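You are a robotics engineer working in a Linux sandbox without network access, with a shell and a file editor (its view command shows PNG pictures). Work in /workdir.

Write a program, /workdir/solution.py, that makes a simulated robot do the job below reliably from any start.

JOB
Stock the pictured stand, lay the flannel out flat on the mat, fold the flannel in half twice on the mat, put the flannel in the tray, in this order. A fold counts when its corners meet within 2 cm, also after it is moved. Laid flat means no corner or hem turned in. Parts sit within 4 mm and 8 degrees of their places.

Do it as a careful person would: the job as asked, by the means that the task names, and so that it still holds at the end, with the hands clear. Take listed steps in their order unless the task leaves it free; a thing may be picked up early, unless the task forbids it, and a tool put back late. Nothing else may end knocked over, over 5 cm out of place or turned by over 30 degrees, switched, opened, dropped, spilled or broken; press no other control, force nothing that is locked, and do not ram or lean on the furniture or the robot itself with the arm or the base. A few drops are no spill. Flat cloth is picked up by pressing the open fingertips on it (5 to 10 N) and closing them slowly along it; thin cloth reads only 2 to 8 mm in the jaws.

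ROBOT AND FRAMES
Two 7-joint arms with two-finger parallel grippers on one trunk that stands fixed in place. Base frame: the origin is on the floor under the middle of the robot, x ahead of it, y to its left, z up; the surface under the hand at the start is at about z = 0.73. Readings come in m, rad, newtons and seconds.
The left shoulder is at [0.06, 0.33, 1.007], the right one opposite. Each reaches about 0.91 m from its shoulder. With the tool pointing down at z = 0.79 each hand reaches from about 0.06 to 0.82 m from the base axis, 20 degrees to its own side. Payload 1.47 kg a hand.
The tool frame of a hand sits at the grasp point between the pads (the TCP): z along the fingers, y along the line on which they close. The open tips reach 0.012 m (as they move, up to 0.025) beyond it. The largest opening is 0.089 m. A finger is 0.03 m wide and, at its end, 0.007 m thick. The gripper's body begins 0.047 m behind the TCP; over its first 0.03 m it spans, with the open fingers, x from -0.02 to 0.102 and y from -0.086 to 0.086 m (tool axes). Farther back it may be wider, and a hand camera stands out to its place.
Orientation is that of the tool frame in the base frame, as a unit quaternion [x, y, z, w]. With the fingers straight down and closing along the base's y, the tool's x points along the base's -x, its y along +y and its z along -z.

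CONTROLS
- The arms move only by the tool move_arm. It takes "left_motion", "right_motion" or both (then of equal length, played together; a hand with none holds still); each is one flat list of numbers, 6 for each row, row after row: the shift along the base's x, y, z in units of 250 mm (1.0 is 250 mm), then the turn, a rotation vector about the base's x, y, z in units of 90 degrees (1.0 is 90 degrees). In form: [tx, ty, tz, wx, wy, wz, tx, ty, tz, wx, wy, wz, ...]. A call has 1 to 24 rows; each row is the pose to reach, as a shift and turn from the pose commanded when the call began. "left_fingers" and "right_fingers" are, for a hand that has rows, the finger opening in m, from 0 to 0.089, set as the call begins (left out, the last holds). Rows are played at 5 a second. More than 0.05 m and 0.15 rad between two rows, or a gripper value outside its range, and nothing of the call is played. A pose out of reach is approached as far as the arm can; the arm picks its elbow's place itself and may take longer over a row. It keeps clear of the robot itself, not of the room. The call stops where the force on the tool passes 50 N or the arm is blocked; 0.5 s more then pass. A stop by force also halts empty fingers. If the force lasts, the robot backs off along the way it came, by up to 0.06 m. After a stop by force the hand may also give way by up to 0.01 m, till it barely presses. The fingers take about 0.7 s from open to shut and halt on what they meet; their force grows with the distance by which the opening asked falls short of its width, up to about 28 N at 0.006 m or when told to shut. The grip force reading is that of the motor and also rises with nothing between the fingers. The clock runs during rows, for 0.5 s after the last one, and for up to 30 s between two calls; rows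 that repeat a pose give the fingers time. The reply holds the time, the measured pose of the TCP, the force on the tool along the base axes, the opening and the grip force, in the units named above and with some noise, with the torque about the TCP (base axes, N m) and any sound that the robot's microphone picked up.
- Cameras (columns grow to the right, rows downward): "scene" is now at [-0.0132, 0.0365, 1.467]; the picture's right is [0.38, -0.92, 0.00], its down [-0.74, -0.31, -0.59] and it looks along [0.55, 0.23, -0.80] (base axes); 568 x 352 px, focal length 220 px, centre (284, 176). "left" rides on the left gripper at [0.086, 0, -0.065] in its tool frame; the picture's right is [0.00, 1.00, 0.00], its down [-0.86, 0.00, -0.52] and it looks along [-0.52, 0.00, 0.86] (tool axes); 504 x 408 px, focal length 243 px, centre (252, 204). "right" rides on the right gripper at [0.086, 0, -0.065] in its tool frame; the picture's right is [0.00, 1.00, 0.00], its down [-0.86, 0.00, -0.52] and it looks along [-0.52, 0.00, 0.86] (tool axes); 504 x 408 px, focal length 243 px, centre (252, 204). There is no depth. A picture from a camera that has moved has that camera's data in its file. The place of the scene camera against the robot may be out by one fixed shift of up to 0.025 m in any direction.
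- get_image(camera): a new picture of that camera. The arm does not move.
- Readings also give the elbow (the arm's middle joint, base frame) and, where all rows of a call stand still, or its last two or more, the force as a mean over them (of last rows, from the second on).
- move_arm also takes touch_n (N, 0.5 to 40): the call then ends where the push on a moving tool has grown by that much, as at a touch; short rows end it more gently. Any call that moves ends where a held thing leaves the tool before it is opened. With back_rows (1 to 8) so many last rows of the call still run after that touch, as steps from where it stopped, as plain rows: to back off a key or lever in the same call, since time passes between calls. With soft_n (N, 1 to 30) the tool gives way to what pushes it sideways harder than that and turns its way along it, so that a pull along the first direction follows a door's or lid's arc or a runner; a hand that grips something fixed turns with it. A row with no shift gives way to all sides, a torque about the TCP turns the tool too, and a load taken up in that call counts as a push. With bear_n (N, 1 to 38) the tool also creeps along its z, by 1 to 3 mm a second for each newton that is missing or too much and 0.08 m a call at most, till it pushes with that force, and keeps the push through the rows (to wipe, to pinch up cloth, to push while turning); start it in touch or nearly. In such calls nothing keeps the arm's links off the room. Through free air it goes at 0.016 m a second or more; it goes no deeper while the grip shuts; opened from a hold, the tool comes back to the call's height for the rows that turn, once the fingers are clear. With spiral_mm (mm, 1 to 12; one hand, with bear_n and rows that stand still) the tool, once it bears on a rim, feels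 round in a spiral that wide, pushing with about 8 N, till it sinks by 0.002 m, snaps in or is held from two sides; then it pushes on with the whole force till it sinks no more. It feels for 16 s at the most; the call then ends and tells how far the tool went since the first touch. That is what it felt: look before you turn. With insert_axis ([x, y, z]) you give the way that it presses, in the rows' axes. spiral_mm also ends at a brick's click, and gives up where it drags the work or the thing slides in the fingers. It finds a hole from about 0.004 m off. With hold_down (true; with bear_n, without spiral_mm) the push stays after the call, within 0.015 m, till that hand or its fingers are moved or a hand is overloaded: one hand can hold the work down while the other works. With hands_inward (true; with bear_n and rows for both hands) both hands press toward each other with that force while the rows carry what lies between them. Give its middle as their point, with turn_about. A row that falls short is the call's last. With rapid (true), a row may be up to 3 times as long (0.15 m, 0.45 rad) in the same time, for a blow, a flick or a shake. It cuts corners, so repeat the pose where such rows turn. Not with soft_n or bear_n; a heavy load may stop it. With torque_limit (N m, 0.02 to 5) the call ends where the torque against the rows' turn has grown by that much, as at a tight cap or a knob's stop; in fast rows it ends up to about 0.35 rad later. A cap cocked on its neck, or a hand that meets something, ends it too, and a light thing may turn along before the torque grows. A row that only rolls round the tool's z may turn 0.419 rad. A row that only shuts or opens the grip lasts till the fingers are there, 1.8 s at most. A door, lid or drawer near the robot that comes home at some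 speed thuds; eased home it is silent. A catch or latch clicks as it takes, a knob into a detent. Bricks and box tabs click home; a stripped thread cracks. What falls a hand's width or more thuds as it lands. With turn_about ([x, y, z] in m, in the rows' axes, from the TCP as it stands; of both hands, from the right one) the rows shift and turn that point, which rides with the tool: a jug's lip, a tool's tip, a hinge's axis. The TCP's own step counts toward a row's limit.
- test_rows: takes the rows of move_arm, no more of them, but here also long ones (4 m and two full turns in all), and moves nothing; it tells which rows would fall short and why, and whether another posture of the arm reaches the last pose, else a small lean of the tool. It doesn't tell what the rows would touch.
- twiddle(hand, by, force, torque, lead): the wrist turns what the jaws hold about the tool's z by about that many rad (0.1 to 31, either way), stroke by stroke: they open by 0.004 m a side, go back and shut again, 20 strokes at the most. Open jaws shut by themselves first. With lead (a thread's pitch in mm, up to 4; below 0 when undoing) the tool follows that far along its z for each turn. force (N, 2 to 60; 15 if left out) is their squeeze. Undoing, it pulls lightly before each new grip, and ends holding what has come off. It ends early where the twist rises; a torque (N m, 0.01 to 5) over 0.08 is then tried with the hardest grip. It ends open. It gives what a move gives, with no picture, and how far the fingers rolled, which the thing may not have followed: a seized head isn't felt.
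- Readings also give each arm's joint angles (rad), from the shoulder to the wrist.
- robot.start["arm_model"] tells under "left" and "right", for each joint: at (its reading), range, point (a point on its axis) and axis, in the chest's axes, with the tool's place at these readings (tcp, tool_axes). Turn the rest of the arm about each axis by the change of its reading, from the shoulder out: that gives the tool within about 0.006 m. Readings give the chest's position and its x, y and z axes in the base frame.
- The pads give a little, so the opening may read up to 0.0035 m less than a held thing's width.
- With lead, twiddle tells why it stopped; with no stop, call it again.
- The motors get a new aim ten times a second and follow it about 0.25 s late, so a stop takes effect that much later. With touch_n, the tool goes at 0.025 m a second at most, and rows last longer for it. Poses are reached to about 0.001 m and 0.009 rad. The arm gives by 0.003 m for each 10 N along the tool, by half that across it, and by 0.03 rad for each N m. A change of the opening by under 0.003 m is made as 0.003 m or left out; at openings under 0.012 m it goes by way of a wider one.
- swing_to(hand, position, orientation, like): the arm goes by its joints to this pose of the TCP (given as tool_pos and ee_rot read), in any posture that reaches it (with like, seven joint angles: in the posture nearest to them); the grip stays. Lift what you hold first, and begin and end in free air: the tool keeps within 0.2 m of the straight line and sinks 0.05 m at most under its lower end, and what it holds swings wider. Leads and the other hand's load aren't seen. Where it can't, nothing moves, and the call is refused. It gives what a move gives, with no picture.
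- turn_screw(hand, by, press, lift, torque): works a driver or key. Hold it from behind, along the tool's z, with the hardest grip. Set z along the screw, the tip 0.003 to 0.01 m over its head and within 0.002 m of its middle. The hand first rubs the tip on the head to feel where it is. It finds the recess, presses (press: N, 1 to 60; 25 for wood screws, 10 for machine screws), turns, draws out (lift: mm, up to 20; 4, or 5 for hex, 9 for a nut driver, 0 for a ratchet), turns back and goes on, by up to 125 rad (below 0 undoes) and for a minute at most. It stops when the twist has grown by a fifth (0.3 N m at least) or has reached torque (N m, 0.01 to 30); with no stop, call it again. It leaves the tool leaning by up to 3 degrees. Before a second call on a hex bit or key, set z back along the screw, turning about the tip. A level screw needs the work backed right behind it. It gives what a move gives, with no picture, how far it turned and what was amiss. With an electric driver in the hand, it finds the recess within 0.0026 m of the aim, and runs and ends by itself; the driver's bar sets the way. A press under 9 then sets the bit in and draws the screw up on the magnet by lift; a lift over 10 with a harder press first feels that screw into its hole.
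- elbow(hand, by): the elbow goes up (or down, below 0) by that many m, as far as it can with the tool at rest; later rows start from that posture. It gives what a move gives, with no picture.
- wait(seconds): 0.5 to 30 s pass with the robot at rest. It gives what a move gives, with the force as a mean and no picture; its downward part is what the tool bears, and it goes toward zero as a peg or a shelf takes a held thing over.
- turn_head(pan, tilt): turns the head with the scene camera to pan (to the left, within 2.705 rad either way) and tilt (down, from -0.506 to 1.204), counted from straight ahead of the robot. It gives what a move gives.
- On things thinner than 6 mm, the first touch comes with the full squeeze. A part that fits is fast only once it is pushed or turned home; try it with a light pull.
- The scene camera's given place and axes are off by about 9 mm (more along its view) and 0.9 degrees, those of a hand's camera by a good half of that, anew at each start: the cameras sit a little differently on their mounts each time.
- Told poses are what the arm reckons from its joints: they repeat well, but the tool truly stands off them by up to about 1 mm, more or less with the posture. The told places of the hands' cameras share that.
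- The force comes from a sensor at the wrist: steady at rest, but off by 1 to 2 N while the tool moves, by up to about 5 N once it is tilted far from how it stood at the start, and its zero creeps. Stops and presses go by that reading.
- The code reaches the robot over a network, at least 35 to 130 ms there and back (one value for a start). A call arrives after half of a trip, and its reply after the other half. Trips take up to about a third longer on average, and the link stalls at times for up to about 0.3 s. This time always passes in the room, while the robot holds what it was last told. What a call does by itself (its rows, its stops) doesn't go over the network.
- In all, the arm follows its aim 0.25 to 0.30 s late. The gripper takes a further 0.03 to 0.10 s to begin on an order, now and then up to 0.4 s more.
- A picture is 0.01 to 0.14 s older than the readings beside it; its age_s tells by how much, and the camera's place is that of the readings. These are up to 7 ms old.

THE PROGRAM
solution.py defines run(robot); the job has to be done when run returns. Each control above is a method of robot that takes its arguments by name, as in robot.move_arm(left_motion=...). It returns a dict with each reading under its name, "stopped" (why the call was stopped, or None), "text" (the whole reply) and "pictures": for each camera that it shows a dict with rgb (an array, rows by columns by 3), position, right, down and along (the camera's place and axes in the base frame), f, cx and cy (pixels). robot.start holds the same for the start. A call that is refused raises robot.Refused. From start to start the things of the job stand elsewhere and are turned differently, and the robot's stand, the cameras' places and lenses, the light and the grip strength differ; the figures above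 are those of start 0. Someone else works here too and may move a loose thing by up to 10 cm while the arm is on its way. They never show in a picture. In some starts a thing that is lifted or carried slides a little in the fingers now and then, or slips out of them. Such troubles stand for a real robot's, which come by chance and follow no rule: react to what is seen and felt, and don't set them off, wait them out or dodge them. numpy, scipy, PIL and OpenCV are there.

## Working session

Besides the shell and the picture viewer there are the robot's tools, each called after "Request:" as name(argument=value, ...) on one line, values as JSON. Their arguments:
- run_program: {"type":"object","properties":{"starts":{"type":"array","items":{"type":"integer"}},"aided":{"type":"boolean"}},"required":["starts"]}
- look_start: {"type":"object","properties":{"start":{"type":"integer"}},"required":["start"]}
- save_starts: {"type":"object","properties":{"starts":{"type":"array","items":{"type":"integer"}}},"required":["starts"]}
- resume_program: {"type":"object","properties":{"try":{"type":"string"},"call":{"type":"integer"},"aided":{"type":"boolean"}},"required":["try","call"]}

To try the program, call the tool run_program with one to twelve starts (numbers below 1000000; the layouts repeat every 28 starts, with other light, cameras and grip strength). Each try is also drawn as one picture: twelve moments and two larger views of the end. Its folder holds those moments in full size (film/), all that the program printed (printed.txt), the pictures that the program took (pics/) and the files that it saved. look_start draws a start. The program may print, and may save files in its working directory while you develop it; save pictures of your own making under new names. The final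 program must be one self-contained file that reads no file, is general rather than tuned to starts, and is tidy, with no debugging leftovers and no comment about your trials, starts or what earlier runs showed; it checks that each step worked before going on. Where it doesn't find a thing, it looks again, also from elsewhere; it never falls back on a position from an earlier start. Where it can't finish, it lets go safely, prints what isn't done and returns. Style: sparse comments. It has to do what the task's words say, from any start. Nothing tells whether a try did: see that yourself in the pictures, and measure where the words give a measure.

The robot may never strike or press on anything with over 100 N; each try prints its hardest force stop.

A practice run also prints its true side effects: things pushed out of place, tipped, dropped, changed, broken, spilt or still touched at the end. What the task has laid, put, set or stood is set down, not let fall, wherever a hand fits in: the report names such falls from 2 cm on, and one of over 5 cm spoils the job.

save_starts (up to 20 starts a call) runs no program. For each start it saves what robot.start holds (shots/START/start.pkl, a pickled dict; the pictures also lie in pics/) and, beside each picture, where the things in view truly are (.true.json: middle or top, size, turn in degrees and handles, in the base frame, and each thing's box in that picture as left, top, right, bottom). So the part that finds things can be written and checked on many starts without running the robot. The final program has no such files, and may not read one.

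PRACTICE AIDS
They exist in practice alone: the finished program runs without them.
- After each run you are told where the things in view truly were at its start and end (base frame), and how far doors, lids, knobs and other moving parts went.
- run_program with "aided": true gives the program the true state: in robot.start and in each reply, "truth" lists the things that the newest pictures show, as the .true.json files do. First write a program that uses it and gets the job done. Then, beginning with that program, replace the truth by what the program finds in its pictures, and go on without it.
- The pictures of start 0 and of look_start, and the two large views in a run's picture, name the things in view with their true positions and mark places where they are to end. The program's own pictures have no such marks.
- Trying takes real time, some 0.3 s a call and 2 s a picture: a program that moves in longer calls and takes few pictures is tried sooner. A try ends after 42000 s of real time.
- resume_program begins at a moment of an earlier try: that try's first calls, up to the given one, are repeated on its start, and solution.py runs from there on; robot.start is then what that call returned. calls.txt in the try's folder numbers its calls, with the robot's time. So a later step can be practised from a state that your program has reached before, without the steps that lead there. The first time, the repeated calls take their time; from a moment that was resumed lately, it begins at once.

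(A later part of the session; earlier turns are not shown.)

```bash
cd /workdir && cat src/40_outline.py src/28_bench.py
```

```text
# ---------------------------------------------------------------- seeing the flannel

Tip = namedtuple("Tip", "p index angle ways")


def purple(view):
    """Above 0 where a pixel has the flannel's colour, or the pinkish white to which glare bleaches it."""
    _, red, green = view.tones.transpose(2, 0, 1)
    glare = view.smooth[..., ::2].min(2)
    pale = (glare > 245) & (glare > view.smooth[..., 1] + 4)
    bleached = pale | ndimage.binary_dilation(ndimage.binary_opening(pale, iterations=2), iterations=12, mask=glare > 245)
    return np.where(bleached, 0.2, np.minimum(red - green - 0.4, 3 * np.minimum(-green - 0.1, red + 0.03)))


def crossing(first, second):
    """Where the lines through two runs of points cross."""
    normals = [np.linalg.svd(points - points.mean(0))[2][1] for points in (first, second)]
    return np.linalg.lstsq(normals, [normal @ points.mean(0) for normal, points in zip(normals, (first, second))], rcond=None)[0]


class Outline:
    """The flannel's outline on the table as one picture shows it, counter-clockwise."""
    STEP = 0.002

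    def __init__(self, view, middle, size, height):
        self.view, self.plan = view, Plan(middle, size, 0.0012, TABLE + height)
        image, seen = self.plan.draw(view, purple(view))
        labels = ndimage.label(ndimage.binary_opening((image > 0) & seen, iterations=1))[0]
        sizes = np.bincount(labels.ravel(), minlength=2)[1:]
        self.mask = ndimage.binary_fill_holes(labels == np.argmax(sizes) + 1)
        self.area, self.tips = self.mask.sum() * self.plan.cell ** 2, []
        self.found = self.whole = self.area > 0.0008
        if self.found:
            self.trace(cv2.distanceTransform(np.pad(seen[1:-1, 1:-1], 1).astype(np.uint8), cv2.DIST_L2, 3) * self.plan.cell)

    def trace(self, margin):
        pixels = max(cv2.findContours(self.mask.astype(np.uint8), cv2.RETR_EXTERNAL, cv2.CHAIN_APPROX_NONE)[0], key=len)[:, 0]
        points = ndimage.gaussian_filter1d(self.plan.place(pixels), 1.0, axis=0, mode="wrap")
        points = points if cv2.contourArea(points.astype(np.float32), True) > 0 else points[::-1]
        run = vec(0, np.cumsum(norm(np.roll(points, -1, 0) - points)))
        self.points = np.column_stack([np.interp(np.arange(0, run[-1], self.STEP), run, vec(column, column[0])) for column in points.T])
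        self.inside = self.plan.places[self.mask][::7]
        self.middle = self.inside.mean(0)
        open_view = sample(margin, self.plan.pixel(self.points)[None])[0] > 0.005
        self.whole, self.seen = open_view.all(), open_view
        ahead, behind = (np.roll(self.points, -k, 0) - self.points for k in (14, -14))
        angles = (angle_of(behind.T) - angle_of(ahead.T)) % (2 * PI)
        sharpest = (angles == ndimage.minimum_filter1d(angles, 15, mode="wrap")) & ndimage.minimum_filter1d(open_view, 15, mode="wrap")
        self.tips = [self.tip_at(index, angles[index]) for index in np.flatnonzero(sharpest & (angles < 2.5))]

    def tip_at(self, index, angle):
        legs = {side: self.points[(index + side * np.arange(3, 18)) % len(self.points)] for side in (1, -1)}
        p, sharp = self.points[index], crossing(*legs.values())
        p = sharp if norm(sharp - p) < 0.005 else p
        return Tip(p, index, angle, {side: unit(leg[6:].mean(0) - p) for side, leg in legs.items()})

    def covers(self, place):
        return sample(self.mask.astype(np.uint8), self.plan.pixel(place)[None, None])[0, 0] > 0

    @cached_property
    def box(self):
        """The corners of the smallest rectangle round the outline: near left, near right, far right, far left."""
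        corners = cv2.boxPoints(cv2.minAreaRect(self.points.astype(np.float32))).astype(float)
        corners = corners[np.argsort(angle_of((corners - self.middle).T))]
        return np.roll(corners, -np.argmax([unit(corners[k] - corners[(k + 1) % 4]) @ heading(1.4) for k in range(4)]), 0)

    @cached_property
    def corners(self):
        return np.array([self.tip_at(np.argmin(norm(self.points - corner)), PI / 2).p for corner in self.box])

    @property
    def size(self):
        """The width and the length of that rectangle, as the robot faces it."""
        return norm(self.box[1:3] - self.box[:2])

    def unevenness(self):
        """By how much the outline falls short of the flat flannel's, in m."""
        sides, diagonals = norm(np.roll(self.corners, -1, 0) - self.corners), norm(self.corners[:2] - self.corners[2:])
        return max(SIDE - sides.min(), 1.414 * SIDE - diagonals.mean(), SIDE - self.area / SIDE)

    def beside(self, side, shares):
        """The points of the outline at these shares of the way along a side: 0 near, 1 right, 2 far, 3 left."""
        start, end = self.box[side % 4], self.box[(side + 1) % 4]
        return self.points[[np.argmin(norm(self.points - start - share * (end - start))) for share in shares]]

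    @cached_property
    def frame(self):
        """Where the lines of the four sides cross."""
        sides = [self.beside(side, np.linspace(0.1, 0.9, 25)) for side in range(4)]
        return np.array([crossing(sides[k - 1], sides[k]) for k in range(4)])

    def shear(self):
        """By how much the right side is ahead of the left one, either way."""
        return np.ptp(norm(self.frame[:2] - self.frame[2:])) / 1.414

    def bluntness(self):
        """How much is missing of each corner."""
        return np.array([((corner - self.points) @ unit(corner - self.middle)).min() for corner in self.frame])

    def midline(self, side):
        """The points of a side and of the opposite one that lie halfway between the other two."""
        shares = np.linspace(0.08, 0.24, 9)
        inner = np.array([(self.beside(side + 1, run) + self.beside(side + 3, 1 - run)).mean(0) / 2 for run in (shares, 1 - shares)])
        way = unit(inner[1] - inner[0])
        return np.array([inner[0] + way * ((self.beside(side + k, (0.45, 0.5, 0.55)).mean(0) - inner[0]) @ way) for k in (0, 2)])

    def crease_ends(self):
        """The ends of the near side, left and right; stray corners further back do not shift them."""
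        near, shares = self.beside(0, np.linspace(0.1, 0.9, 25)), np.linspace(0.1, 0.35, 12)
        along = np.linalg.svd(near - near.mean(0))[2][0]
        return np.array([near.mean(0) + along * ((side.mean(0) - near.mean(0)) @ along) for side in (self.beside(3, 1 - shares), self.beside(1, shares))])

    def curl(self, corner, view):
        """About how high a corner stands: by that much it seems to stick out in a low view from over the cloth."""
        low = Outline(view, corner, 0.34, self.plan.z - TABLE)
        points = low.points[low.seen] if low.found else np.zeros((0, 2))
        beyond = np.array([-cv2.pointPolygonTest(self.points.astype(np.float32), tuple(point), True) for point in points])
        tip, hems = beyond[norm(points - corner) < 0.035], beyond[np.abs(norm(points - corner) - 0.09) < 0.03]
        return tip.max() - np.median(hems) if len(tip) and len(hems) else 0.0

    def stagger(self, view):
        """How far a packet's bottom corner falls short of the others; a low view from the right shows it as a step in the side."""
        along, cell = unit(self.frame[2] - self.frame[1]), 0.0005
        offsets = cell * grid(np.arange(-100, 40), np.arange(-50, 50)).reshape(-1, 100, 2)
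        places = np.insert(self.frame[2] + offsets @ [along, left_of(along)], 2, TABLE + 0.001, 2)
        cloth = ndimage.binary_opening(sample(purple(view), view.project(places)) > 0, np.ones((3, 2)))
        side = cell * cloth.argmax(1)[:np.argmin(cloth[:, :85].any(1))]
        slopes = np.flatnonzero(side[8:] - side[:-8] > 0.0022)
        if len(slopes) == 0:
            return 0.0
        step = slopes[0] + np.argmax(np.diff(side[slopes[0]:slopes[0] + 14]))
        return np.hypot(cell * (len(side) - step), 0.7 * (np.median(side[-10:-4]) - side[max(0, step - 3)]))

    def is_folded(self, width, length, leeway):
        """Whether it is a rectangle of this size; layers that do not meet make it larger and leave its corners empty."""
        excess = self.size - [width, length] - 0.002
        return bool((np.abs(excess) < 0.0095 + leeway).all() and self.area > (0.955 - 4 * leeway) * self.size.prod())

    def outermost(self, place, way):
        """The point of the outline near a place that sticks out most along a way."""
        offsets = self.points - place
        return self.points[np.argmax(offsets @ way - 8 * norm(offsets) ** 2)]

    def unmoved(self, views):
        """Whether new pictures show each side of the outline where it was."""
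        ahead = np.roll(self.points, -4, 0) - np.roll(self.points, 4, 0)
        inward = 0.008 * left_of(ahead.T).T / norm(ahead)[:, None]
        seen, agrees = np.zeros((2, len(ahead)), bool)
        for view in views:
            inner, outer = (view.project(np.insert(self.points + side * inward, 2, self.plan.z, 1)) for side in (1, -1))
            shown = view.shows(inner) & view.shows(outer)
            seen |= shown
            agrees |= shown & (sample(purple(view), inner[None])[0] > 0) & (sample(purple(view), outer[None])[0] < 0)
        sides = [seen & (inward @ unit(a - b) > 0.006) for a, b in zip(self.box, np.roll(self.box, 1, 0))]
        dbg("unmoved", [(side.sum(), agrees[side].sum()) for side in sides])
        return all(agrees[side].mean() > 0.4 for side in sides if side.sum() > 20)

    def tip_near(self, place, into):
        """The nearest tip from which the cloth lies the way into; None if there is none."""
        tips = [tip for tip in self.tips if norm(tip.p - place) < 0.03 and tip.angle < 2.2 and unit(tip.ways[1] + tip.ways[-1]) @ unit(into) > 0.6]
        return min(tips, key=lambda tip: norm(tip.p - place)).p if tips else None

    def hems(self):
        """Pairs of tips that may be the two ends of a hem, the likeliest first, each with a cost."""
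        found, count, spread = [], len(self.points), rises(self.area / SIDE ** 2, 0.35, 0.7)
        for a, b in itertools.permutations(self.tips, 2):
            length = norm(b.p - a.p)
            if (b.index - a.index) % count < 0.55 * count and 0.1 < length < SIDE + 0.02:
                outside = np.mean((self.inside - a.p) @ left_of(unit(b.p - a.p)) < -0.004)
                blunt = sum(2 * rises(tip.angle, 1.7, 2.5) + 0.8 * abs(tip.angle - 0.6 - spread) for tip in (a, b))
                found.append((blunt + 14 * outside + abs(SIDE - length) * (4 + 14 * spread) + 25 * max(0, 0.16 - length), a, b))
        return sorted(found, key=lambda hem: hem[0])

# ---------------------------------------------------------------- the work bench

class Bench:
    """What is known to stand on the table, and moves that keep clear of it."""

    def __init__(self, rig):
        self.rig, self.things, self.bumps = rig, {}, 0
        self.wall, self.lowest = np.inf, TABLE

    def __getitem__(self, shape):
        return self.things[shape]

    def note(self, thing):
        self.things[thing.shape] = thing
        return thing

    def room(self, points, skip=(), floor=TABLE + 0.001):
        """How far points keep from all things but those skipped, beyond the berth that each needs."""
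        rooms = [thing.distance(points).min() - shape.berth for shape, thing in self.things.items() if shape not in skip and shape is not MAT]
        sill = 0.055 * (points[:, 2] > TABLE + 0.3)
        return min(rooms + [points[:, 2].min() - floor, self.wall - (points[:, 1] + sill).max()])

    def hand_room(self, pose, gap=OPEN, shut_to=None, **options):
        return self.room(pose.point(hand_points(round(gap, 3), round(gap if shut_to is None else shut_to, 3))), **options)

    def support(self, place):
        return BOARD_TOP if self[BOARD].inset(place)[0] > 0 else TRAY_FLOOR if self[TRAY].inset(place)[0] > 0 else TABLE

    def route(self, hand, goal, load=None):
        """The lowest clear way up, over and down to a goal; load is a held thing in the tool's frame."""
        start, gap, skip = self.rig.aim[hand], self.rig.gap(hand), [load.shape] if load else []
        points = np.vstack([hand_points(round(gap, 2), 0)] + ([load.hull()] if load else []))
        middle, other = start.toward(goal, 0.5), self.rig.aim[other_hand(hand)]
        inner = Pose(vec(0.38, np.clip(middle.p[1], -0.1, 0.55), 0), middle.yaw)
        aside = [Pose(pose.p + 0.14 * unit((pose.p - other.p) * [1, 1, 0]), pose.yaw) for pose in (start, goal)]
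        berth = min(0.04, apart(start, other), apart(goal, other)) - 0.008
        for via in ([], [inner], aside):
            for z in np.arange(max(TABLE + 0.04, self.lowest), TABLE + 0.3, 0.01):
                way = [pose.at_height(max(z, pose.p[2])) for pose in [start] + via + [goal]]
                steps = [a.toward(b, share) for a, b in zip(way, way[1:]) for share in np.linspace(0, 1, 9)]
                if all(self.room(pose.point(points), skip) > (0.006 if load else 0.015) for pose in steps):
                    if all(apart(pose, other) > berth for pose in steps):
                        return way + [goal]
                    break
        return [start.at_height(max(start.p[2], TABLE + 0.2)), goal.at_height(max(goal.p[2], TABLE + 0.2)), goal]

    def travel(self, hand, goal, load=None, fingers=None):
        """Takes a hand to a goal; where the arm's posture is in the way, it swings into a new one up in the air."""
        rig, route = self.rig, self.route(hand, goal, load)
        if not rig.can_play({hand: route}):
            inner = Pose(vec(0.4, np.clip(goal.p[1], -0.1, 0.55), TABLE + 0.2), goal.yaw)
            if not (self.rise(hand) and rig.swing(hand, inner) and rig.can_play({hand: self.route(hand, goal, load)})):
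                return False
            route = self.route(hand, goal, load)
        arrived = rig.go(hand, *route, step=0.03 if load else 0.045, fingers=fingers, rest=2)
        if not arrived and rig.bumped():
            self.back_off(hand)
        return arrived

    def rise(self, hand):
        """Lifts a hand into free air, straight up or else toward the middle of its reach. Returns whether it got there."""
        rig = self.rig
        for attempt in range(4):
            here = rig.aim[hand]
            out = heading(azimuth(hand, here.p)) * np.sign(0.45 - norm((here.p - SHOULDER[hand])[:2]))
            goals = [Pose(vec(here.p[:2] + shift * out, max(here.p[2], TABLE + 0.18)), here.yaw, upright * here.lean)
                     for shift, upright in grid((0, 0.05, 0.1), (1, 0))]
            rig.go(hand, next((goal for goal in goals if rig.can_play({hand: [goal]})), goals[3]), rest=1)
            dbg("rise", hand, rig.pose(hand).p - here.p, rig.now[hand + "_joint angles"])
            if rig.pose(hand).p[2] > TABLE + 0.15:
                return True
            rig.move_elbow(hand, 0.1 if attempt < 2 else -0.1)
        return False

    def back_off(self, hand):
        """Frees an arm that has met something: toward the open middle of the table and upright."""
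        self.bumps += 1
        here = self.rig.pose(hand)
        away = vec(0.05 * unit(vec(0.42, 0.25) - here.p[:2]), 0.01)
        self.rig.go(hand, Pose(here.p + away, here.yaw, here.lean / 2), step=0.01, rest=2)
        if self.bumps > 4:
            raise Trouble("an arm keeps meeting something")

    def park(self, hand):
        pose = Pose((0.36, 0.52, TABLE + 0.22), -1.8) if hand == "left" else Pose((0.33, -0.17, TABLE + 0.22), -1.6)
        if norm(self.rig.aim[hand].p - pose.p) > 0.02:
            self.travel(hand, pose)

    def unwind(self, hand):
        """Brings an arm whose shoulder has wound up back into its plain posture."""
        if abs(self.rig.now[hand + "_joint angles"][2]) > 1.1:
            pose = Pose((0.43, 0.38 if hand == "left" else -0.17, TABLE + 0.24), -1.7)
            dbg("unwind", hand, self.rig.now[hand + "_joint angles"])
            if self.travel(hand, pose):
                self.rig.swing(hand, pose)
            dbg("unwound", hand, self.rig.now[hand + "_joint angles"])

    def view_of(self, hand, target, height, yaw, slant):
        """A picture of a spot, from the wanted side or the nearest one that is free and in reach."""
        for turn, more in sorted(grid(np.arange(-3, 3.1, 0.3), (0, 0.2, 0.4)), key=lambda pair: abs(pair[0]) + 2 * pair[1]):
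            pose = viewpoint(target, height, yaw + turn, slant + more)
            if within_reach(hand, pose) and self.hand_room(pose) > 0.015 and self.travel(hand, pose, fingers=OPEN):
                break
        return self.rig.look(hand)

    def find(self, search, views, hand, place, sure=0.35):
        """Notes what a search of the pictures finds; while that is doubtful, the hand looks again from other sides."""
        for attempt in range(4):
            thing = search(views)
            if thing.score > sure:
                return self.note(thing)
            views = views + [self.view_of(hand, place + 0.07 * heading(2 * attempt + k), 0.4, -0.5 - attempt - k, 0.2) for k in (0, 1.5)]
        raise Trouble(f"the {thing.shape.name} was not found")

    def survey(self):
        """Looks round with both hands, calibrates their cameras and finds everything."""
        rig, pictures = self.rig, {hand: [] for hand in HANDS}
        tours = {"left": [((0.56, 0.56), -0.3, 0.25), ((0.36, 0.58), -0.3, 0.1), ((0.46, 0.6), -1.6, 0.15),
                          ((0.39, 0.58), -3.0, 0.2), ((0.46, 0.6), -4.4, 0.3)],
                 "right": [((0.58, 0.14), 0.15, 0.5), ((0.42, -0.04), -0.3, 0.2), ((0.42, -0.1), -1.6, 0.1),
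                           ((0.36, -0.05), -3.0, 0.2), ((0.44, 0.16), -4.4, 0.45)]}
        rig.move({hand: [rig.aim[hand].at_height(max(rig.aim[hand].p[2], TABLE + 0.28))] for hand in HANDS}, fingers=OPEN)
        for stops in zip(*tours.values()):
            rig.move({hand: [viewpoint(target, 0.37, yaw, slant)] for hand, (target, yaw, slant) in zip(tours, stops)}, rest=2)
            for hand in HANDS:
                pictures[hand].append(rig.look(hand).picture)
        rig.move({"left": [Pose((0.4, 0.56, 1.0), -3.0)], "right": [Pose((0.3, -0.22, 1.0), -3.0)]})
        views = {}
        for hand, middle in (("left", (0.45, 0.5)), ("right", (0.45, 0.0))):
            rig.mount[hand] = calibrate(pictures[hand], middle)
            views[hand] = [View(picture, rig.mount[hand]) for picture in pictures[hand]]
        both = views["left"] + views["right"]
        self.find(find_leaflet, both, "left", vec(0.55, 0.2), 0.2)
        self.find(find_mat, both, "left", vec(0.47, 0.2))
        for shape, hand, place, yaws in ((BOARD, "left", vec(0.45, 0.55), np.arange(-0.5, 0.5, 0.03)),
                                         (TRAY, "right", vec(0.45, -0.08), np.arange(0, PI / 2, 0.04))):
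            self.find(lambda seen: find_level(shape, seen, place, yaws), views[hand], hand, place)
        self.wall = find_wall(views["left"], self[BOARD])
        self.note(find_stand(views["left"], self[BOARD].p + [0.04, 0, 0], 0.66))
        for shape in PARTS:
            self.note(find_part(shape, views["left"], self[BOARD].p, 0.62, self[STAND]))
```

```bash
cd /workdir && cat src/10_core.py; cat dev/build.sh dev/exp_c12.py; diff dev/exp_c12.py dev/exp_c13.py; cat dev/t_mock14.py
```

```text
"""Stocks the polishing stand, then spreads the flannel, folds it twice and lays it in the tray."""
import contextlib
import copy
import itertools
from collections import namedtuple
from functools import cached_property, lru_cache

import cv2
import numpy as np
from scipy import ndimage
from scipy.optimize import least_squares
from scipy.spatial import cKDTree
from scipy.spatial.transform import Rotation as Rot

PI = np.pi
UP = np.array([0.0, 0.0, 1.0])
TABLE = 0.73
BOARD_TOP = TABLE + 0.01
TRAY_FLOOR = TABLE + 0.004
SIDE = 0.335
OPEN = 0.089
HANDS = ("left", "right")
SHOULDER = {"left": np.array([0.06, 0.33, 1.007]), "right": np.array([0.06, -0.33, 1.007])}
CAMERA_MOUNT = np.array([0.086, 0.0, -0.065])
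CAMERA_AXES = np.array([[0, 1, 0], [-0.855, 0, -0.519], [-0.519, 0, 0.855]]).T
POINTING_DOWN = Rot.from_quat([0, 1, 0, 0])


class Trouble(Exception):
    """A step could not be done."""


def vec(*parts):
    return np.hstack(parts).astype(float)


def norm(v):
    return np.linalg.norm(v, axis=-1)


def unit(v):
    return np.asarray(v, float) / max(np.linalg.norm(v), 1e-9)


def heading(angle):
    return np.array([np.cos(angle), np.sin(angle)])


def angle_of(v):
    return np.arctan2(v[1], v[0])


def left_of(v):
    return np.array([-v[1], v[0]])


def wrap(angle, about=0.0, period=2 * PI):
    return (angle - about + period / 2) % period - period / 2 + about


def turned(yaw):
    return Rot.from_rotvec(yaw * UP)


def rises(values, low, high):
    return np.clip((values - low) / (high - low), 0, 1)


def grid(*axes):
    return np.array(list(itertools.product(*axes)), float)


# ---------------------------------------------------------------- the hands

def tip_reach(gap):
    """How far the fingertips stand beyond the TCP; they swing on an arc."""
    return float(np.interp(gap, [0, 0.02, 0.035, 0.05, 0.07, OPEN], [0.0255, 0.0257, 0.025, 0.0235, 0.019, 0.012]))


def finger_points(gap, side, reach):
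    return np.vstack([grid((-0.015, 0, 0.015), side * (gap / 2 + vec(0, 0.007 + 0.45 * back)), [reach - back])
                      for back in np.linspace(0, reach + 0.047, 7)])


@lru_cache(maxsize=None)
def hand_points(gap, shut_to):
    """Points all over a hand whose fingers close from one opening to another."""
    body = grid(np.linspace(-0.02, 0.02, 3), np.linspace(-0.086, 0.086, 9), (-0.047, -0.077))
    camera = grid(np.linspace(0.04, 0.102, 4), np.linspace(-0.03, 0.03, 4), (-0.047, -0.09))
    wrist = np.array([vec((0.052 if z < 0.2 else 0.06) * heading(a), -z) for a in np.arange(12) * PI / 6 for z in np.arange(0.09, 0.42, 0.04)])
    return np.vstack([body, camera, wrist] + [finger_points(gap, side, tip_reach(shut_to)) for side in (-1, 1)])


class Pose:
    """A tool pose: place, yaw (not wrapped) and lean (the level way in which the fingers point, in rad)."""

    def __init__(self, p, yaw, lean=(0.0, 0.0)):
        self.p, self.yaw, self.lean = np.array(p, float), float(yaw), np.array(lean, float)

    @staticmethod
    def of(p, rot, near_yaw):
        z = rot.apply(UP)
        lean = unit(z[:2]) * np.arctan2(norm(z[:2]), -z[2])
        x = (Pose.tilt(lean).inv() * rot).apply([1, 0, 0])
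        return Pose(p, wrap(angle_of(-x), near_yaw), lean)

    @staticmethod
    def tilt(lean):
        return Rot.from_rotvec([lean[1], -lean[0], 0.0])

    @staticmethod
    def by_point(place, yaw, lean=(0.0, 0.0), point=(0.0, 0.0, 0.0255)):
        """The pose that brings a point of the tool (the shut fingertips, if none is named) to a place."""
        pose = Pose(place, yaw, lean)
        return pose.moved(-pose.rot.apply(point))

    @cached_property
    def rot(self):
        return Pose.tilt(self.lean) * turned(self.yaw) * POINTING_DOWN

    def point(self, local):
        return self.p + self.rot.apply(local)

    def moved(self, shift):
        return Pose(self.p + shift, self.yaw, self.lean)

    def at_height(self, z):
        return Pose(vec(self.p[:2], z), self.yaw, self.lean)

    def backed(self, distance):
        return Pose(self.point(-distance * UP), self.yaw, self.lean)

    def toward(self, other, share):
        return Pose(self.p + share * (other.p - self.p), self.yaw + share * (other.yaw - self.yaw),
                    self.lean + share * (other.lean - self.lean))


def azimuth(hand, p):
    return angle_of(np.asarray(p)[:2] - SHOULDER[hand][:2])


def wrist_slack(hand, pose):
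    """How far the last joint is from its end stop, in rad; the stop is where the camera faces the shoulder."""
    turn = pose.yaw - azimuth(hand, pose.point([0, 0, -0.25]))
    return min(-0.09 - turn, turn + 6.19)


def reach_slack(hand, pose):
    """How much farther the arm could stretch, in m."""
    axis = pose.rot.apply(UP)
    flange = pose.p - 0.247 * axis - SHOULDER[hand]
    across = flange - axis * (flange @ axis)
    return 0.64 - norm(flange - 0.076 * unit(across))


def within_reach(hand, pose):
    return wrist_slack(hand, pose) > 0.3 and reach_slack(hand, pose) > 0.005


def other_hand(hand):
    return HANDS[hand == "left"]


def apart(first, second):
    """The room between the two hands at these poses."""
    a, b = (pose.point(hand_points(0.05, 0)) for pose in (first, second))
    return cKDTree(a).query(b)[0].min()


def viewpoint(target, height, yaw, slant=0.0):
    """The pose whose camera is height above the target and sees it clear of the fingers, slant off the plumb line."""
    ahead = heading(yaw)
    eye = vec(np.asarray(target)[:2] - ahead * height * np.tan(slant), TABLE + height)
    return Pose.by_point(eye, yaw, ahead * (slant - 0.3), CAMERA_MOUNT)


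class Rig:
    """The robot, with the poses last commanded and the corrections of the hand cameras' mounts."""

    def __init__(self, robot):
        self.robot, self.now, self.sounds = robot, robot.start, ""
        self.aim = {hand: self.pose(hand) for hand in HANDS}
        self.mount = {hand: np.zeros(6) for hand in HANDS}

    def pose(self, hand):
        p, wrist = np.array(self.now[hand + "_tool_pos"]), self.now[hand + "_joint angles"][6]
        near_yaw = azimuth(hand, p) - PI + (wrist if hand == "left" else -wrist)
        return Pose.of(p, Rot.from_quat(self.now[hand + "_ee_rot"]), near_yaw)

    def force(self, hand):
        return np.array(self.now.get(hand + "_mean force", self.now[hand + "_wrist_force"]))

    def gap(self, hand):
        return self.now[hand + "_finger_gap"]

    def bumped(self):
        return "leant on" in self.now["text"] or "was blocked" in self.now["text"]

    def rows(self, hand, poses):
        start = self.aim[hand]
        back = start.rot.inv()
        return [float(x) for q in poses for x in vec((q.p - start.p) / 0.25, (q.rot * back).as_rotvec() / (PI / 2))]

    def play(self, tracks, fingers=None, **options):
        """Plays a pose a row for each hand. Returns whether all rows ran to their end."""
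        count = len(next(iter(tracks.values())))
        for first in range(0, count, 24):
            part = {hand: track[first:first + 24] for hand, track in tracks.items()}
            call = {hand + "_motion": self.rows(hand, poses) for hand, poses in part.items()}
            if fingers is not None and first == 0:
                call.update({hand + "_fingers": float(np.clip(fingers, 0, OPEN)) for hand in part})
            self.now = self.robot.move_arm(**call, **options)
            self.sounds += "".join(text for text in self.now["text"].splitlines() if text.startswith("heard"))
            whole = not self.now["stopped"] and "out of reach" not in self.now["text"]
            for hand, poses in part.items():
                rested = len(poses) > 1 and poses[-1] is poses[-2] and norm(self.force(hand)) < 2.5
                self.aim[hand] = poses[-1] if whole and not options and not rested else self.pose(hand)
            if not whole:
                return False
        return True

    def tracks(self, routes, step, rest):
        """Cuts routes (waypoints for each hand, None to stay) into rows of at most step metres."""
        tracks = {hand: [self.aim[hand]] for hand in routes}
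        for goals in zip(*routes.values()):
            legs = [(track[-1], goal or track[-1]) for track, goal in zip(tracks.values(), goals)]
            size = max(max(norm(b.p - a.p) / step, np.hypot(b.yaw - a.yaw, norm(b.lean - a.lean)) / 0.13) for a, b in legs)
            count = max(1, int(np.ceil(size)))
            for track, (a, b) in zip(tracks.values(), legs):
                track += [a.toward(b, (k + 1) / count) for k in range(count)]
        return {hand: track[1:] + track[-1:] * rest for hand, track in tracks.items()}

    def move(self, routes, step=0.04, fingers=None, rest=0, **options):
        return self.play(self.tracks(routes, step, rest), fingers, **options)

    def go(self, hand, *route, **options):
        return self.move({hand: route}, **options)

    def stay(self, hands, rows=1, fingers=None, **options):
        hands = [hands] if isinstance(hands, str) else hands
        return self.play({hand: [self.aim[hand]] * rows for hand in hands}, fingers, **options)

    def settle(self, hand, pose, step=0.02):
        """Goes to a pose and works off what the arm misses it by."""
        for _ in range(3):
            if not self.go(hand, pose, step=step, rest=2):
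                return False
            there = self.pose(hand)
            if norm(there.p - pose.p) < 0.0004 and (there.rot * pose.rot.inv()).magnitude() < 0.005:
                break
        return True

    def can_play(self, routes):
        """Asks the robot whether the arms could follow these routes."""
        tracks = self.tracks(routes, 0.2, 0)
        count = len(next(iter(tracks.values())))
        picks = np.unique(np.linspace(0, count - 1, min(count, 24)).round().astype(int))
        reply = self.robot.test_rows(**{hand + "_motion": self.rows(hand, [track[k] for k in picks])
                                        for hand, track in tracks.items()})
        return "every row is in reach" in reply["text"]

    def swing(self, hand, pose):
        """Goes to a pose in free air by the joints, ending with the elbow up."""
        sign, bearing = (-1 if hand == "left" else 1), azimuth(hand, pose.p)
        like = [sign * bearing, 0.0, 0.0, 1.8, 0.0, 1.3, -sign * (pose.yaw - bearing + PI)]
        try:
            self.now = self.robot.swing_to(hand=hand, position=pose.p.tolist(), orientation=pose.rot.as_quat().tolist(),
                                           like=[float(angle) for angle in like])
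        except self.robot.Refused:
            return False
        self.aim[hand] = pose
        return self.stay(hand, 2)

    def move_elbow(self, hand, by):
        with contextlib.suppress(self.robot.Refused):
            self.now = self.robot.elbow(hand=hand, by=by)
        dbg("elbow", hand, self.now[hand + "_elbow"], self.now[hand + "_joint angles"])

    def raise_elbow(self, hand):
        """Gets an elbow that has sunk toward the other arm out of its way."""
        aside = left_of(heading(azimuth(hand, self.aim[hand].p))) @ (self.now[hand + "_elbow"] - SHOULDER[hand])[:2]
        if aside * np.sign(SHOULDER[hand][1]) < -0.05:
            self.move_elbow(hand, 0.1)

    def look(self, hand):
        picture = self.robot.get_image(camera=hand)["pictures"][hand]
        return View(picture, self.mount[hand], self.gap(hand))


#!/bin/bash
# build.sh -> final program (dbg lines stripped);  build.sh exp.py -> dev program
cd /workdir
if [ -z "$1" ]; then cat src/*.py | grep -vE '^\s*dbg(_look)?\(' > solution.py; else cat src/*.py dev/devtools.py "$@" > solution.py; fi
python3 -c "import ast;ast.parse(open('solution.py').read())"

_run = run
CAP = {'t': 1400}
class Capped(Spy):
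    def __getattr__(s, name):
        if s.last['t'] > CAP['t']: raise Trouble('time cap')
        return Spy.__getattr__(s, name)
_survey = Bench.survey
def _told(bench):
    _survey(bench)
    print(errors(bench), '\nwall', bench.wall - bench[MAT].p[1], bench.rig.mount)
Bench.survey = _told
_stock = Stocker.run
def _stocked(self):
    try:
        _stock(self); print('STOCKED'); builtins.print('stocked t=%.0f' % self.rig.now['t'])
    except Exception as e:
        builtins.print('STOCK FAILED', repr(e)); raise
    finally:
        CAP['t'] = self.rig.now['t'] + 1150
Stocker.run = _stocked

def true_state():
    t = TRUTH.get('flannel'); c = np.array(t['own_corners'])
    worst = 1000 * max(norm(a - b) for a in c for b in c)
    pairs = sorted(1000 * norm(c[i] - c[j]) for i in range(4) for j in range(i))[:2]
    return t, c, worst, pairs
LINE, BASE = [], {}
def mm(v): return ','.join('%d' % round(1000 * x) for x in v)
SHORT = {'lay the flannel out flat': 'flat', 'fold the flannel once': 'fold1', 'fold the flannel again': 'fold2', "bring the flannel's corners together": 'tight', 'put the flannel in the tray': 'stow'}
def dbg(*a):
    print(*a)
    if a[0] == 'pinch': LINE.append('g' + ','.join('%.1f' % (1000 * g) for g in a[3]))
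    elif str(a[0]).startswith('choose'): LINE.append(a[0][7:10] + ('' if not a[1] else ''.join(p[-1][1:2] for p in a[1])))
    elif str(a[0]).startswith('curl'): LINE.append('c' + a[0][5:])
    elif str(a[0]).startswith('depth'): LINE.append('d' + a[0][6:])
    elif a[0] == 'spot' and a[-1]: LINE.append('TOP')
    elif str(a[0]).startswith('outline'): BASE['size'] = mm(a[1]) + ' f' + a[3][6:]
    elif str(a[0]).startswith('flat '): LINE.append('u%s/s%s/b%d,%d' % (*a[0].split()[1:], a[1][:2].max(), a[1][2:].max()))
    elif a[0] == 'STEP':
        name = SHORT[a[1]]
        if not TRUTH.get('flannel'):
            builtins.print(name, ' '.join(LINE), BASE['size'], '>%d' % a[3], a[4], flush=True); LINE.clear(); return
        t, c, worst, pairs = true_state()
        if name == 'flat': BASE['order'] = [int(np.argmax(c @ w)) for w in ([1, 1, 0], [-1, 1, 0], [-1, -1, 0], [1, -1, 0])]
        o = BASE['order']; c = c[o]
        text = ('A%.0f x%s y%s' % (worst, mm(c[:, 0] - c[1, 0]), mm(c[:, 1] - c[1, 1])) if worst < 90 else
                'P%.0f,%.0f far%s near%s' % (*pairs, mm((c[0] - c[1])[:2]), mm((c[3] - c[2])[:2])) if pairs[1] < 60 else ''.join(map(str, o)) + ' o%.2f' % t['lies_open'])
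        builtins.print(name, ' '.join(LINE), BASE['size'] * (name != 'flat'), text, 'z' + mm(c[:, 2] - TABLE), '>%d' % a[3], a[4], flush=True)
        LINE.clear()
_look = dbg_look
def dbg_look(folder, tag, hands=None):
    if not TRUTH or tag == 'hang' or tag == 'shut' and folder.rig.gap('right') > 0.02: return
    if tag == 'down' or tag == 'shut' and (true_state()[3][1] > 60 or hands == ['left']): return
    _look(folder, tag, hands if tag == 'arc' else ['right'])
    if tag == 'high' and true_state()[2] < 90:
        LINE.append('hang' + mm(folder.tips('right')[2] - true_state()[1][BASE['order'], 2]))
def run(robot):
    spy = Capped(robot)
    _run(spy)
    builtins.print('end t=%.0f' % spy.last['t'])
20c20
<         CAP['t'] = self.rig.now['t'] + 1150
---
>         CAP['t'] = self.rig.now['t'] + 1500
36a37,38
>     elif str(a[0]).startswith('stagger'): LINE.append('S' + a[0][8:])
>     elif str(a[0]).startswith('blunt'): LINE.append('B' + a[0][6:])
57a60,66
> _is_stowed = Folder.is_stowed
> def _forced(self, outline):
>     verdict = _is_stowed(self, outline)
>     if verdict and self.rig.now['t'] < 950 and not BASE.get('forced'):
>         BASE['forced'] = True; LINE.append('FORCED'); return False
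>     return verdict
> Folder.is_stowed = _forced
import sys; sys.path.insert(0,'/workdir/dev')
from t_mock import *
G=Folder.spot.__globals__
G.update(START=392,TRUTH={'flannel':{'own_corners':np.random.rand(4,3)*.01,'lies_open':1,'top_z':0}},builtins=builtins,errors=None)
exec(open('/workdir/dev/'+sys.argv[2]).read().replace('class Capped(Spy)','class Capped').replace('_run = run',''),G)
f,m=folder_on(int(sys.argv[1])); mat=f.bench[MAT].p[:2]
def go(name,poly,label,fn=None):
    m.poly=poly; f.place=poly.mean(0); o=f.look(); t=m.t; c=time.time(); m.log=[]
    r=fn(f,o) if fn else getattr(f,name)(o); f.let_go(); G['dbg']('STEP',list(G['SHORT'])[label],'->',1,'t'); builtins.print('   ', name,r,'%.0f s, %.1f cpu'%(m.t-t,time.time()-c))
builtins.print('--- loop')
shapes=[Box(mat,0.3,.2,.2).box,Box(mat,0,.335,.3).box,Box(mat,0,.335,.17).box,Box(mat,0,.335,.335).box,Box(mat,0,.335,.17).box,Box(mat-[.05,.05],0,.17,.17).box,Box(f.bench[TRAY].p[:2],tray_heading(f.bench[TRAY]),.17,.17).box,
        Box(mat,0,.335,.17).box,Box(mat,0,.335,.335).box,Box(mat,0,.335,.17).box,Box(mat-[.05,.05],0,.17,.17).box,Box(f.bench[TRAY].p[:2],tray_heading(f.bench[TRAY]),.17,.17).box]
f,m=folder_on(int(sys.argv[1])); _g=Rig.gap; Rig.gap=lambda s,h:(0.0036 if h=='left' and abs(_g(s,h)-0.0042)<1e-6 else _g(s,h)); look=Folder.look
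def nxt(self,*a):
    m.poly=shapes.pop(0); self.place=m.poly.mean(0); return look(self,*a)
Folder.look=nxt; Clearer.run=lambda s:0
try: f.run()
except IndexError: builtins.print('shapes used up')
```

```bash
cd /workdir && for d in runs/07[5-9]_* runs/08*_*; do awk -v d=$(basename $d) '/^stow/ {print d": "$0}' $d/printed.txt; done | grep -E 'g[0-9.]+,(9\.[5-9]|1[0-9]\.)|g(9\.[5-9]|1[0-9]\.)' | cut -c1-200; echo; ls runs | tail -30
```

```text
078_start540: stow d37 g3.5,11.3 170,173 f.974 A15 x-9,0,0,-7 y1,0,-1,-3 z14,4,2,1 >4 t=749
078_start540: stow d37 g4.1,12.5 171,172 f.978 A16 x-10,0,0,-7 y0,0,-1,-2 z14,4,2,1 >4 t=799
078_start545: stow d36 g13.6,12.7 174,169 f.975 A8 x-2,0,1,-2 y1,0,-2,-6 z5,3,1,1 >4 t=611
078_start545: stow d35 g13.6,12.4 173,170 f.976 A8 x-4,0,1,-2 y0,0,-2,-6 z6,3,1,1 >4 t=656
078_start545: stow d35 g12.1,12.1 173,170 f.971 A9 x-5,0,2,-1 y-1,0,-3,-7 z6,4,1,1 >0 t=701
081_start566: stow g8.7,11.6 171,172 f.980 A18 x-6,0,-1,-5 y1,0,3,-6 z18,12,1,1 >3 t=815
081_start566: stow g4.1,12.5 172,170 f.977 A20 x-8,0,-2,-5 y1,0,2,-7 z19,13,1,1 >3 t=865
081_start566: stow g4.3,12.5 172,169 f.983 A19 x-8,0,-2,-4 y0,0,2,-8 z18,13,1,1 >3 t=912
081_start566: stow g4.3,11.9 172,170 f.974 A19 x-8,0,-1,-3 y0,0,2,-8 z19,13,2,2 >3 t=957
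081_start570: stow g4.8,12.2 175,175 f.962 A21 x1,0,0,-10 y-12,0,-10,-14 z15,13,1,1 >3 t=660
083_start593: stow g4.3,12.1 174,173 f.964 A15 x-7,0,-3,-12 y2,0,-2,-8 z7,5,4,1 >3 t=646
083_start593: stow g4.3,12.9 173,174 f.966 A15 x-9,0,-3,-12 y0,0,-1,-8 z7,5,4,1 >3 t=695
083_start593: stow g9.7,12.1 173,170 f.967 A14 x-11,0,-2,-11 y0,0,-1,-7 z7,5,5,1 >3 t=740
083_start593: stow g4.3,12.1 176,171 f.959 A16 x-12,0,-3,-11 y1,0,-3,-10 z7,6,6,1 >3 t=785

078_start551
078_start554
078_start557
079_start507
080_start507
081_start560
081_start563
081_start566
081_start567
081_start570
081_start577
081_start578
081_start580
081_start581
081_start583
081_start584
081_start586
082_start581
083_start589
083_start590
083_start592
083_start593
083_start597
083_start599
083_start601
083_start603
083_start607
083_start610
083_start613
083_start615
```

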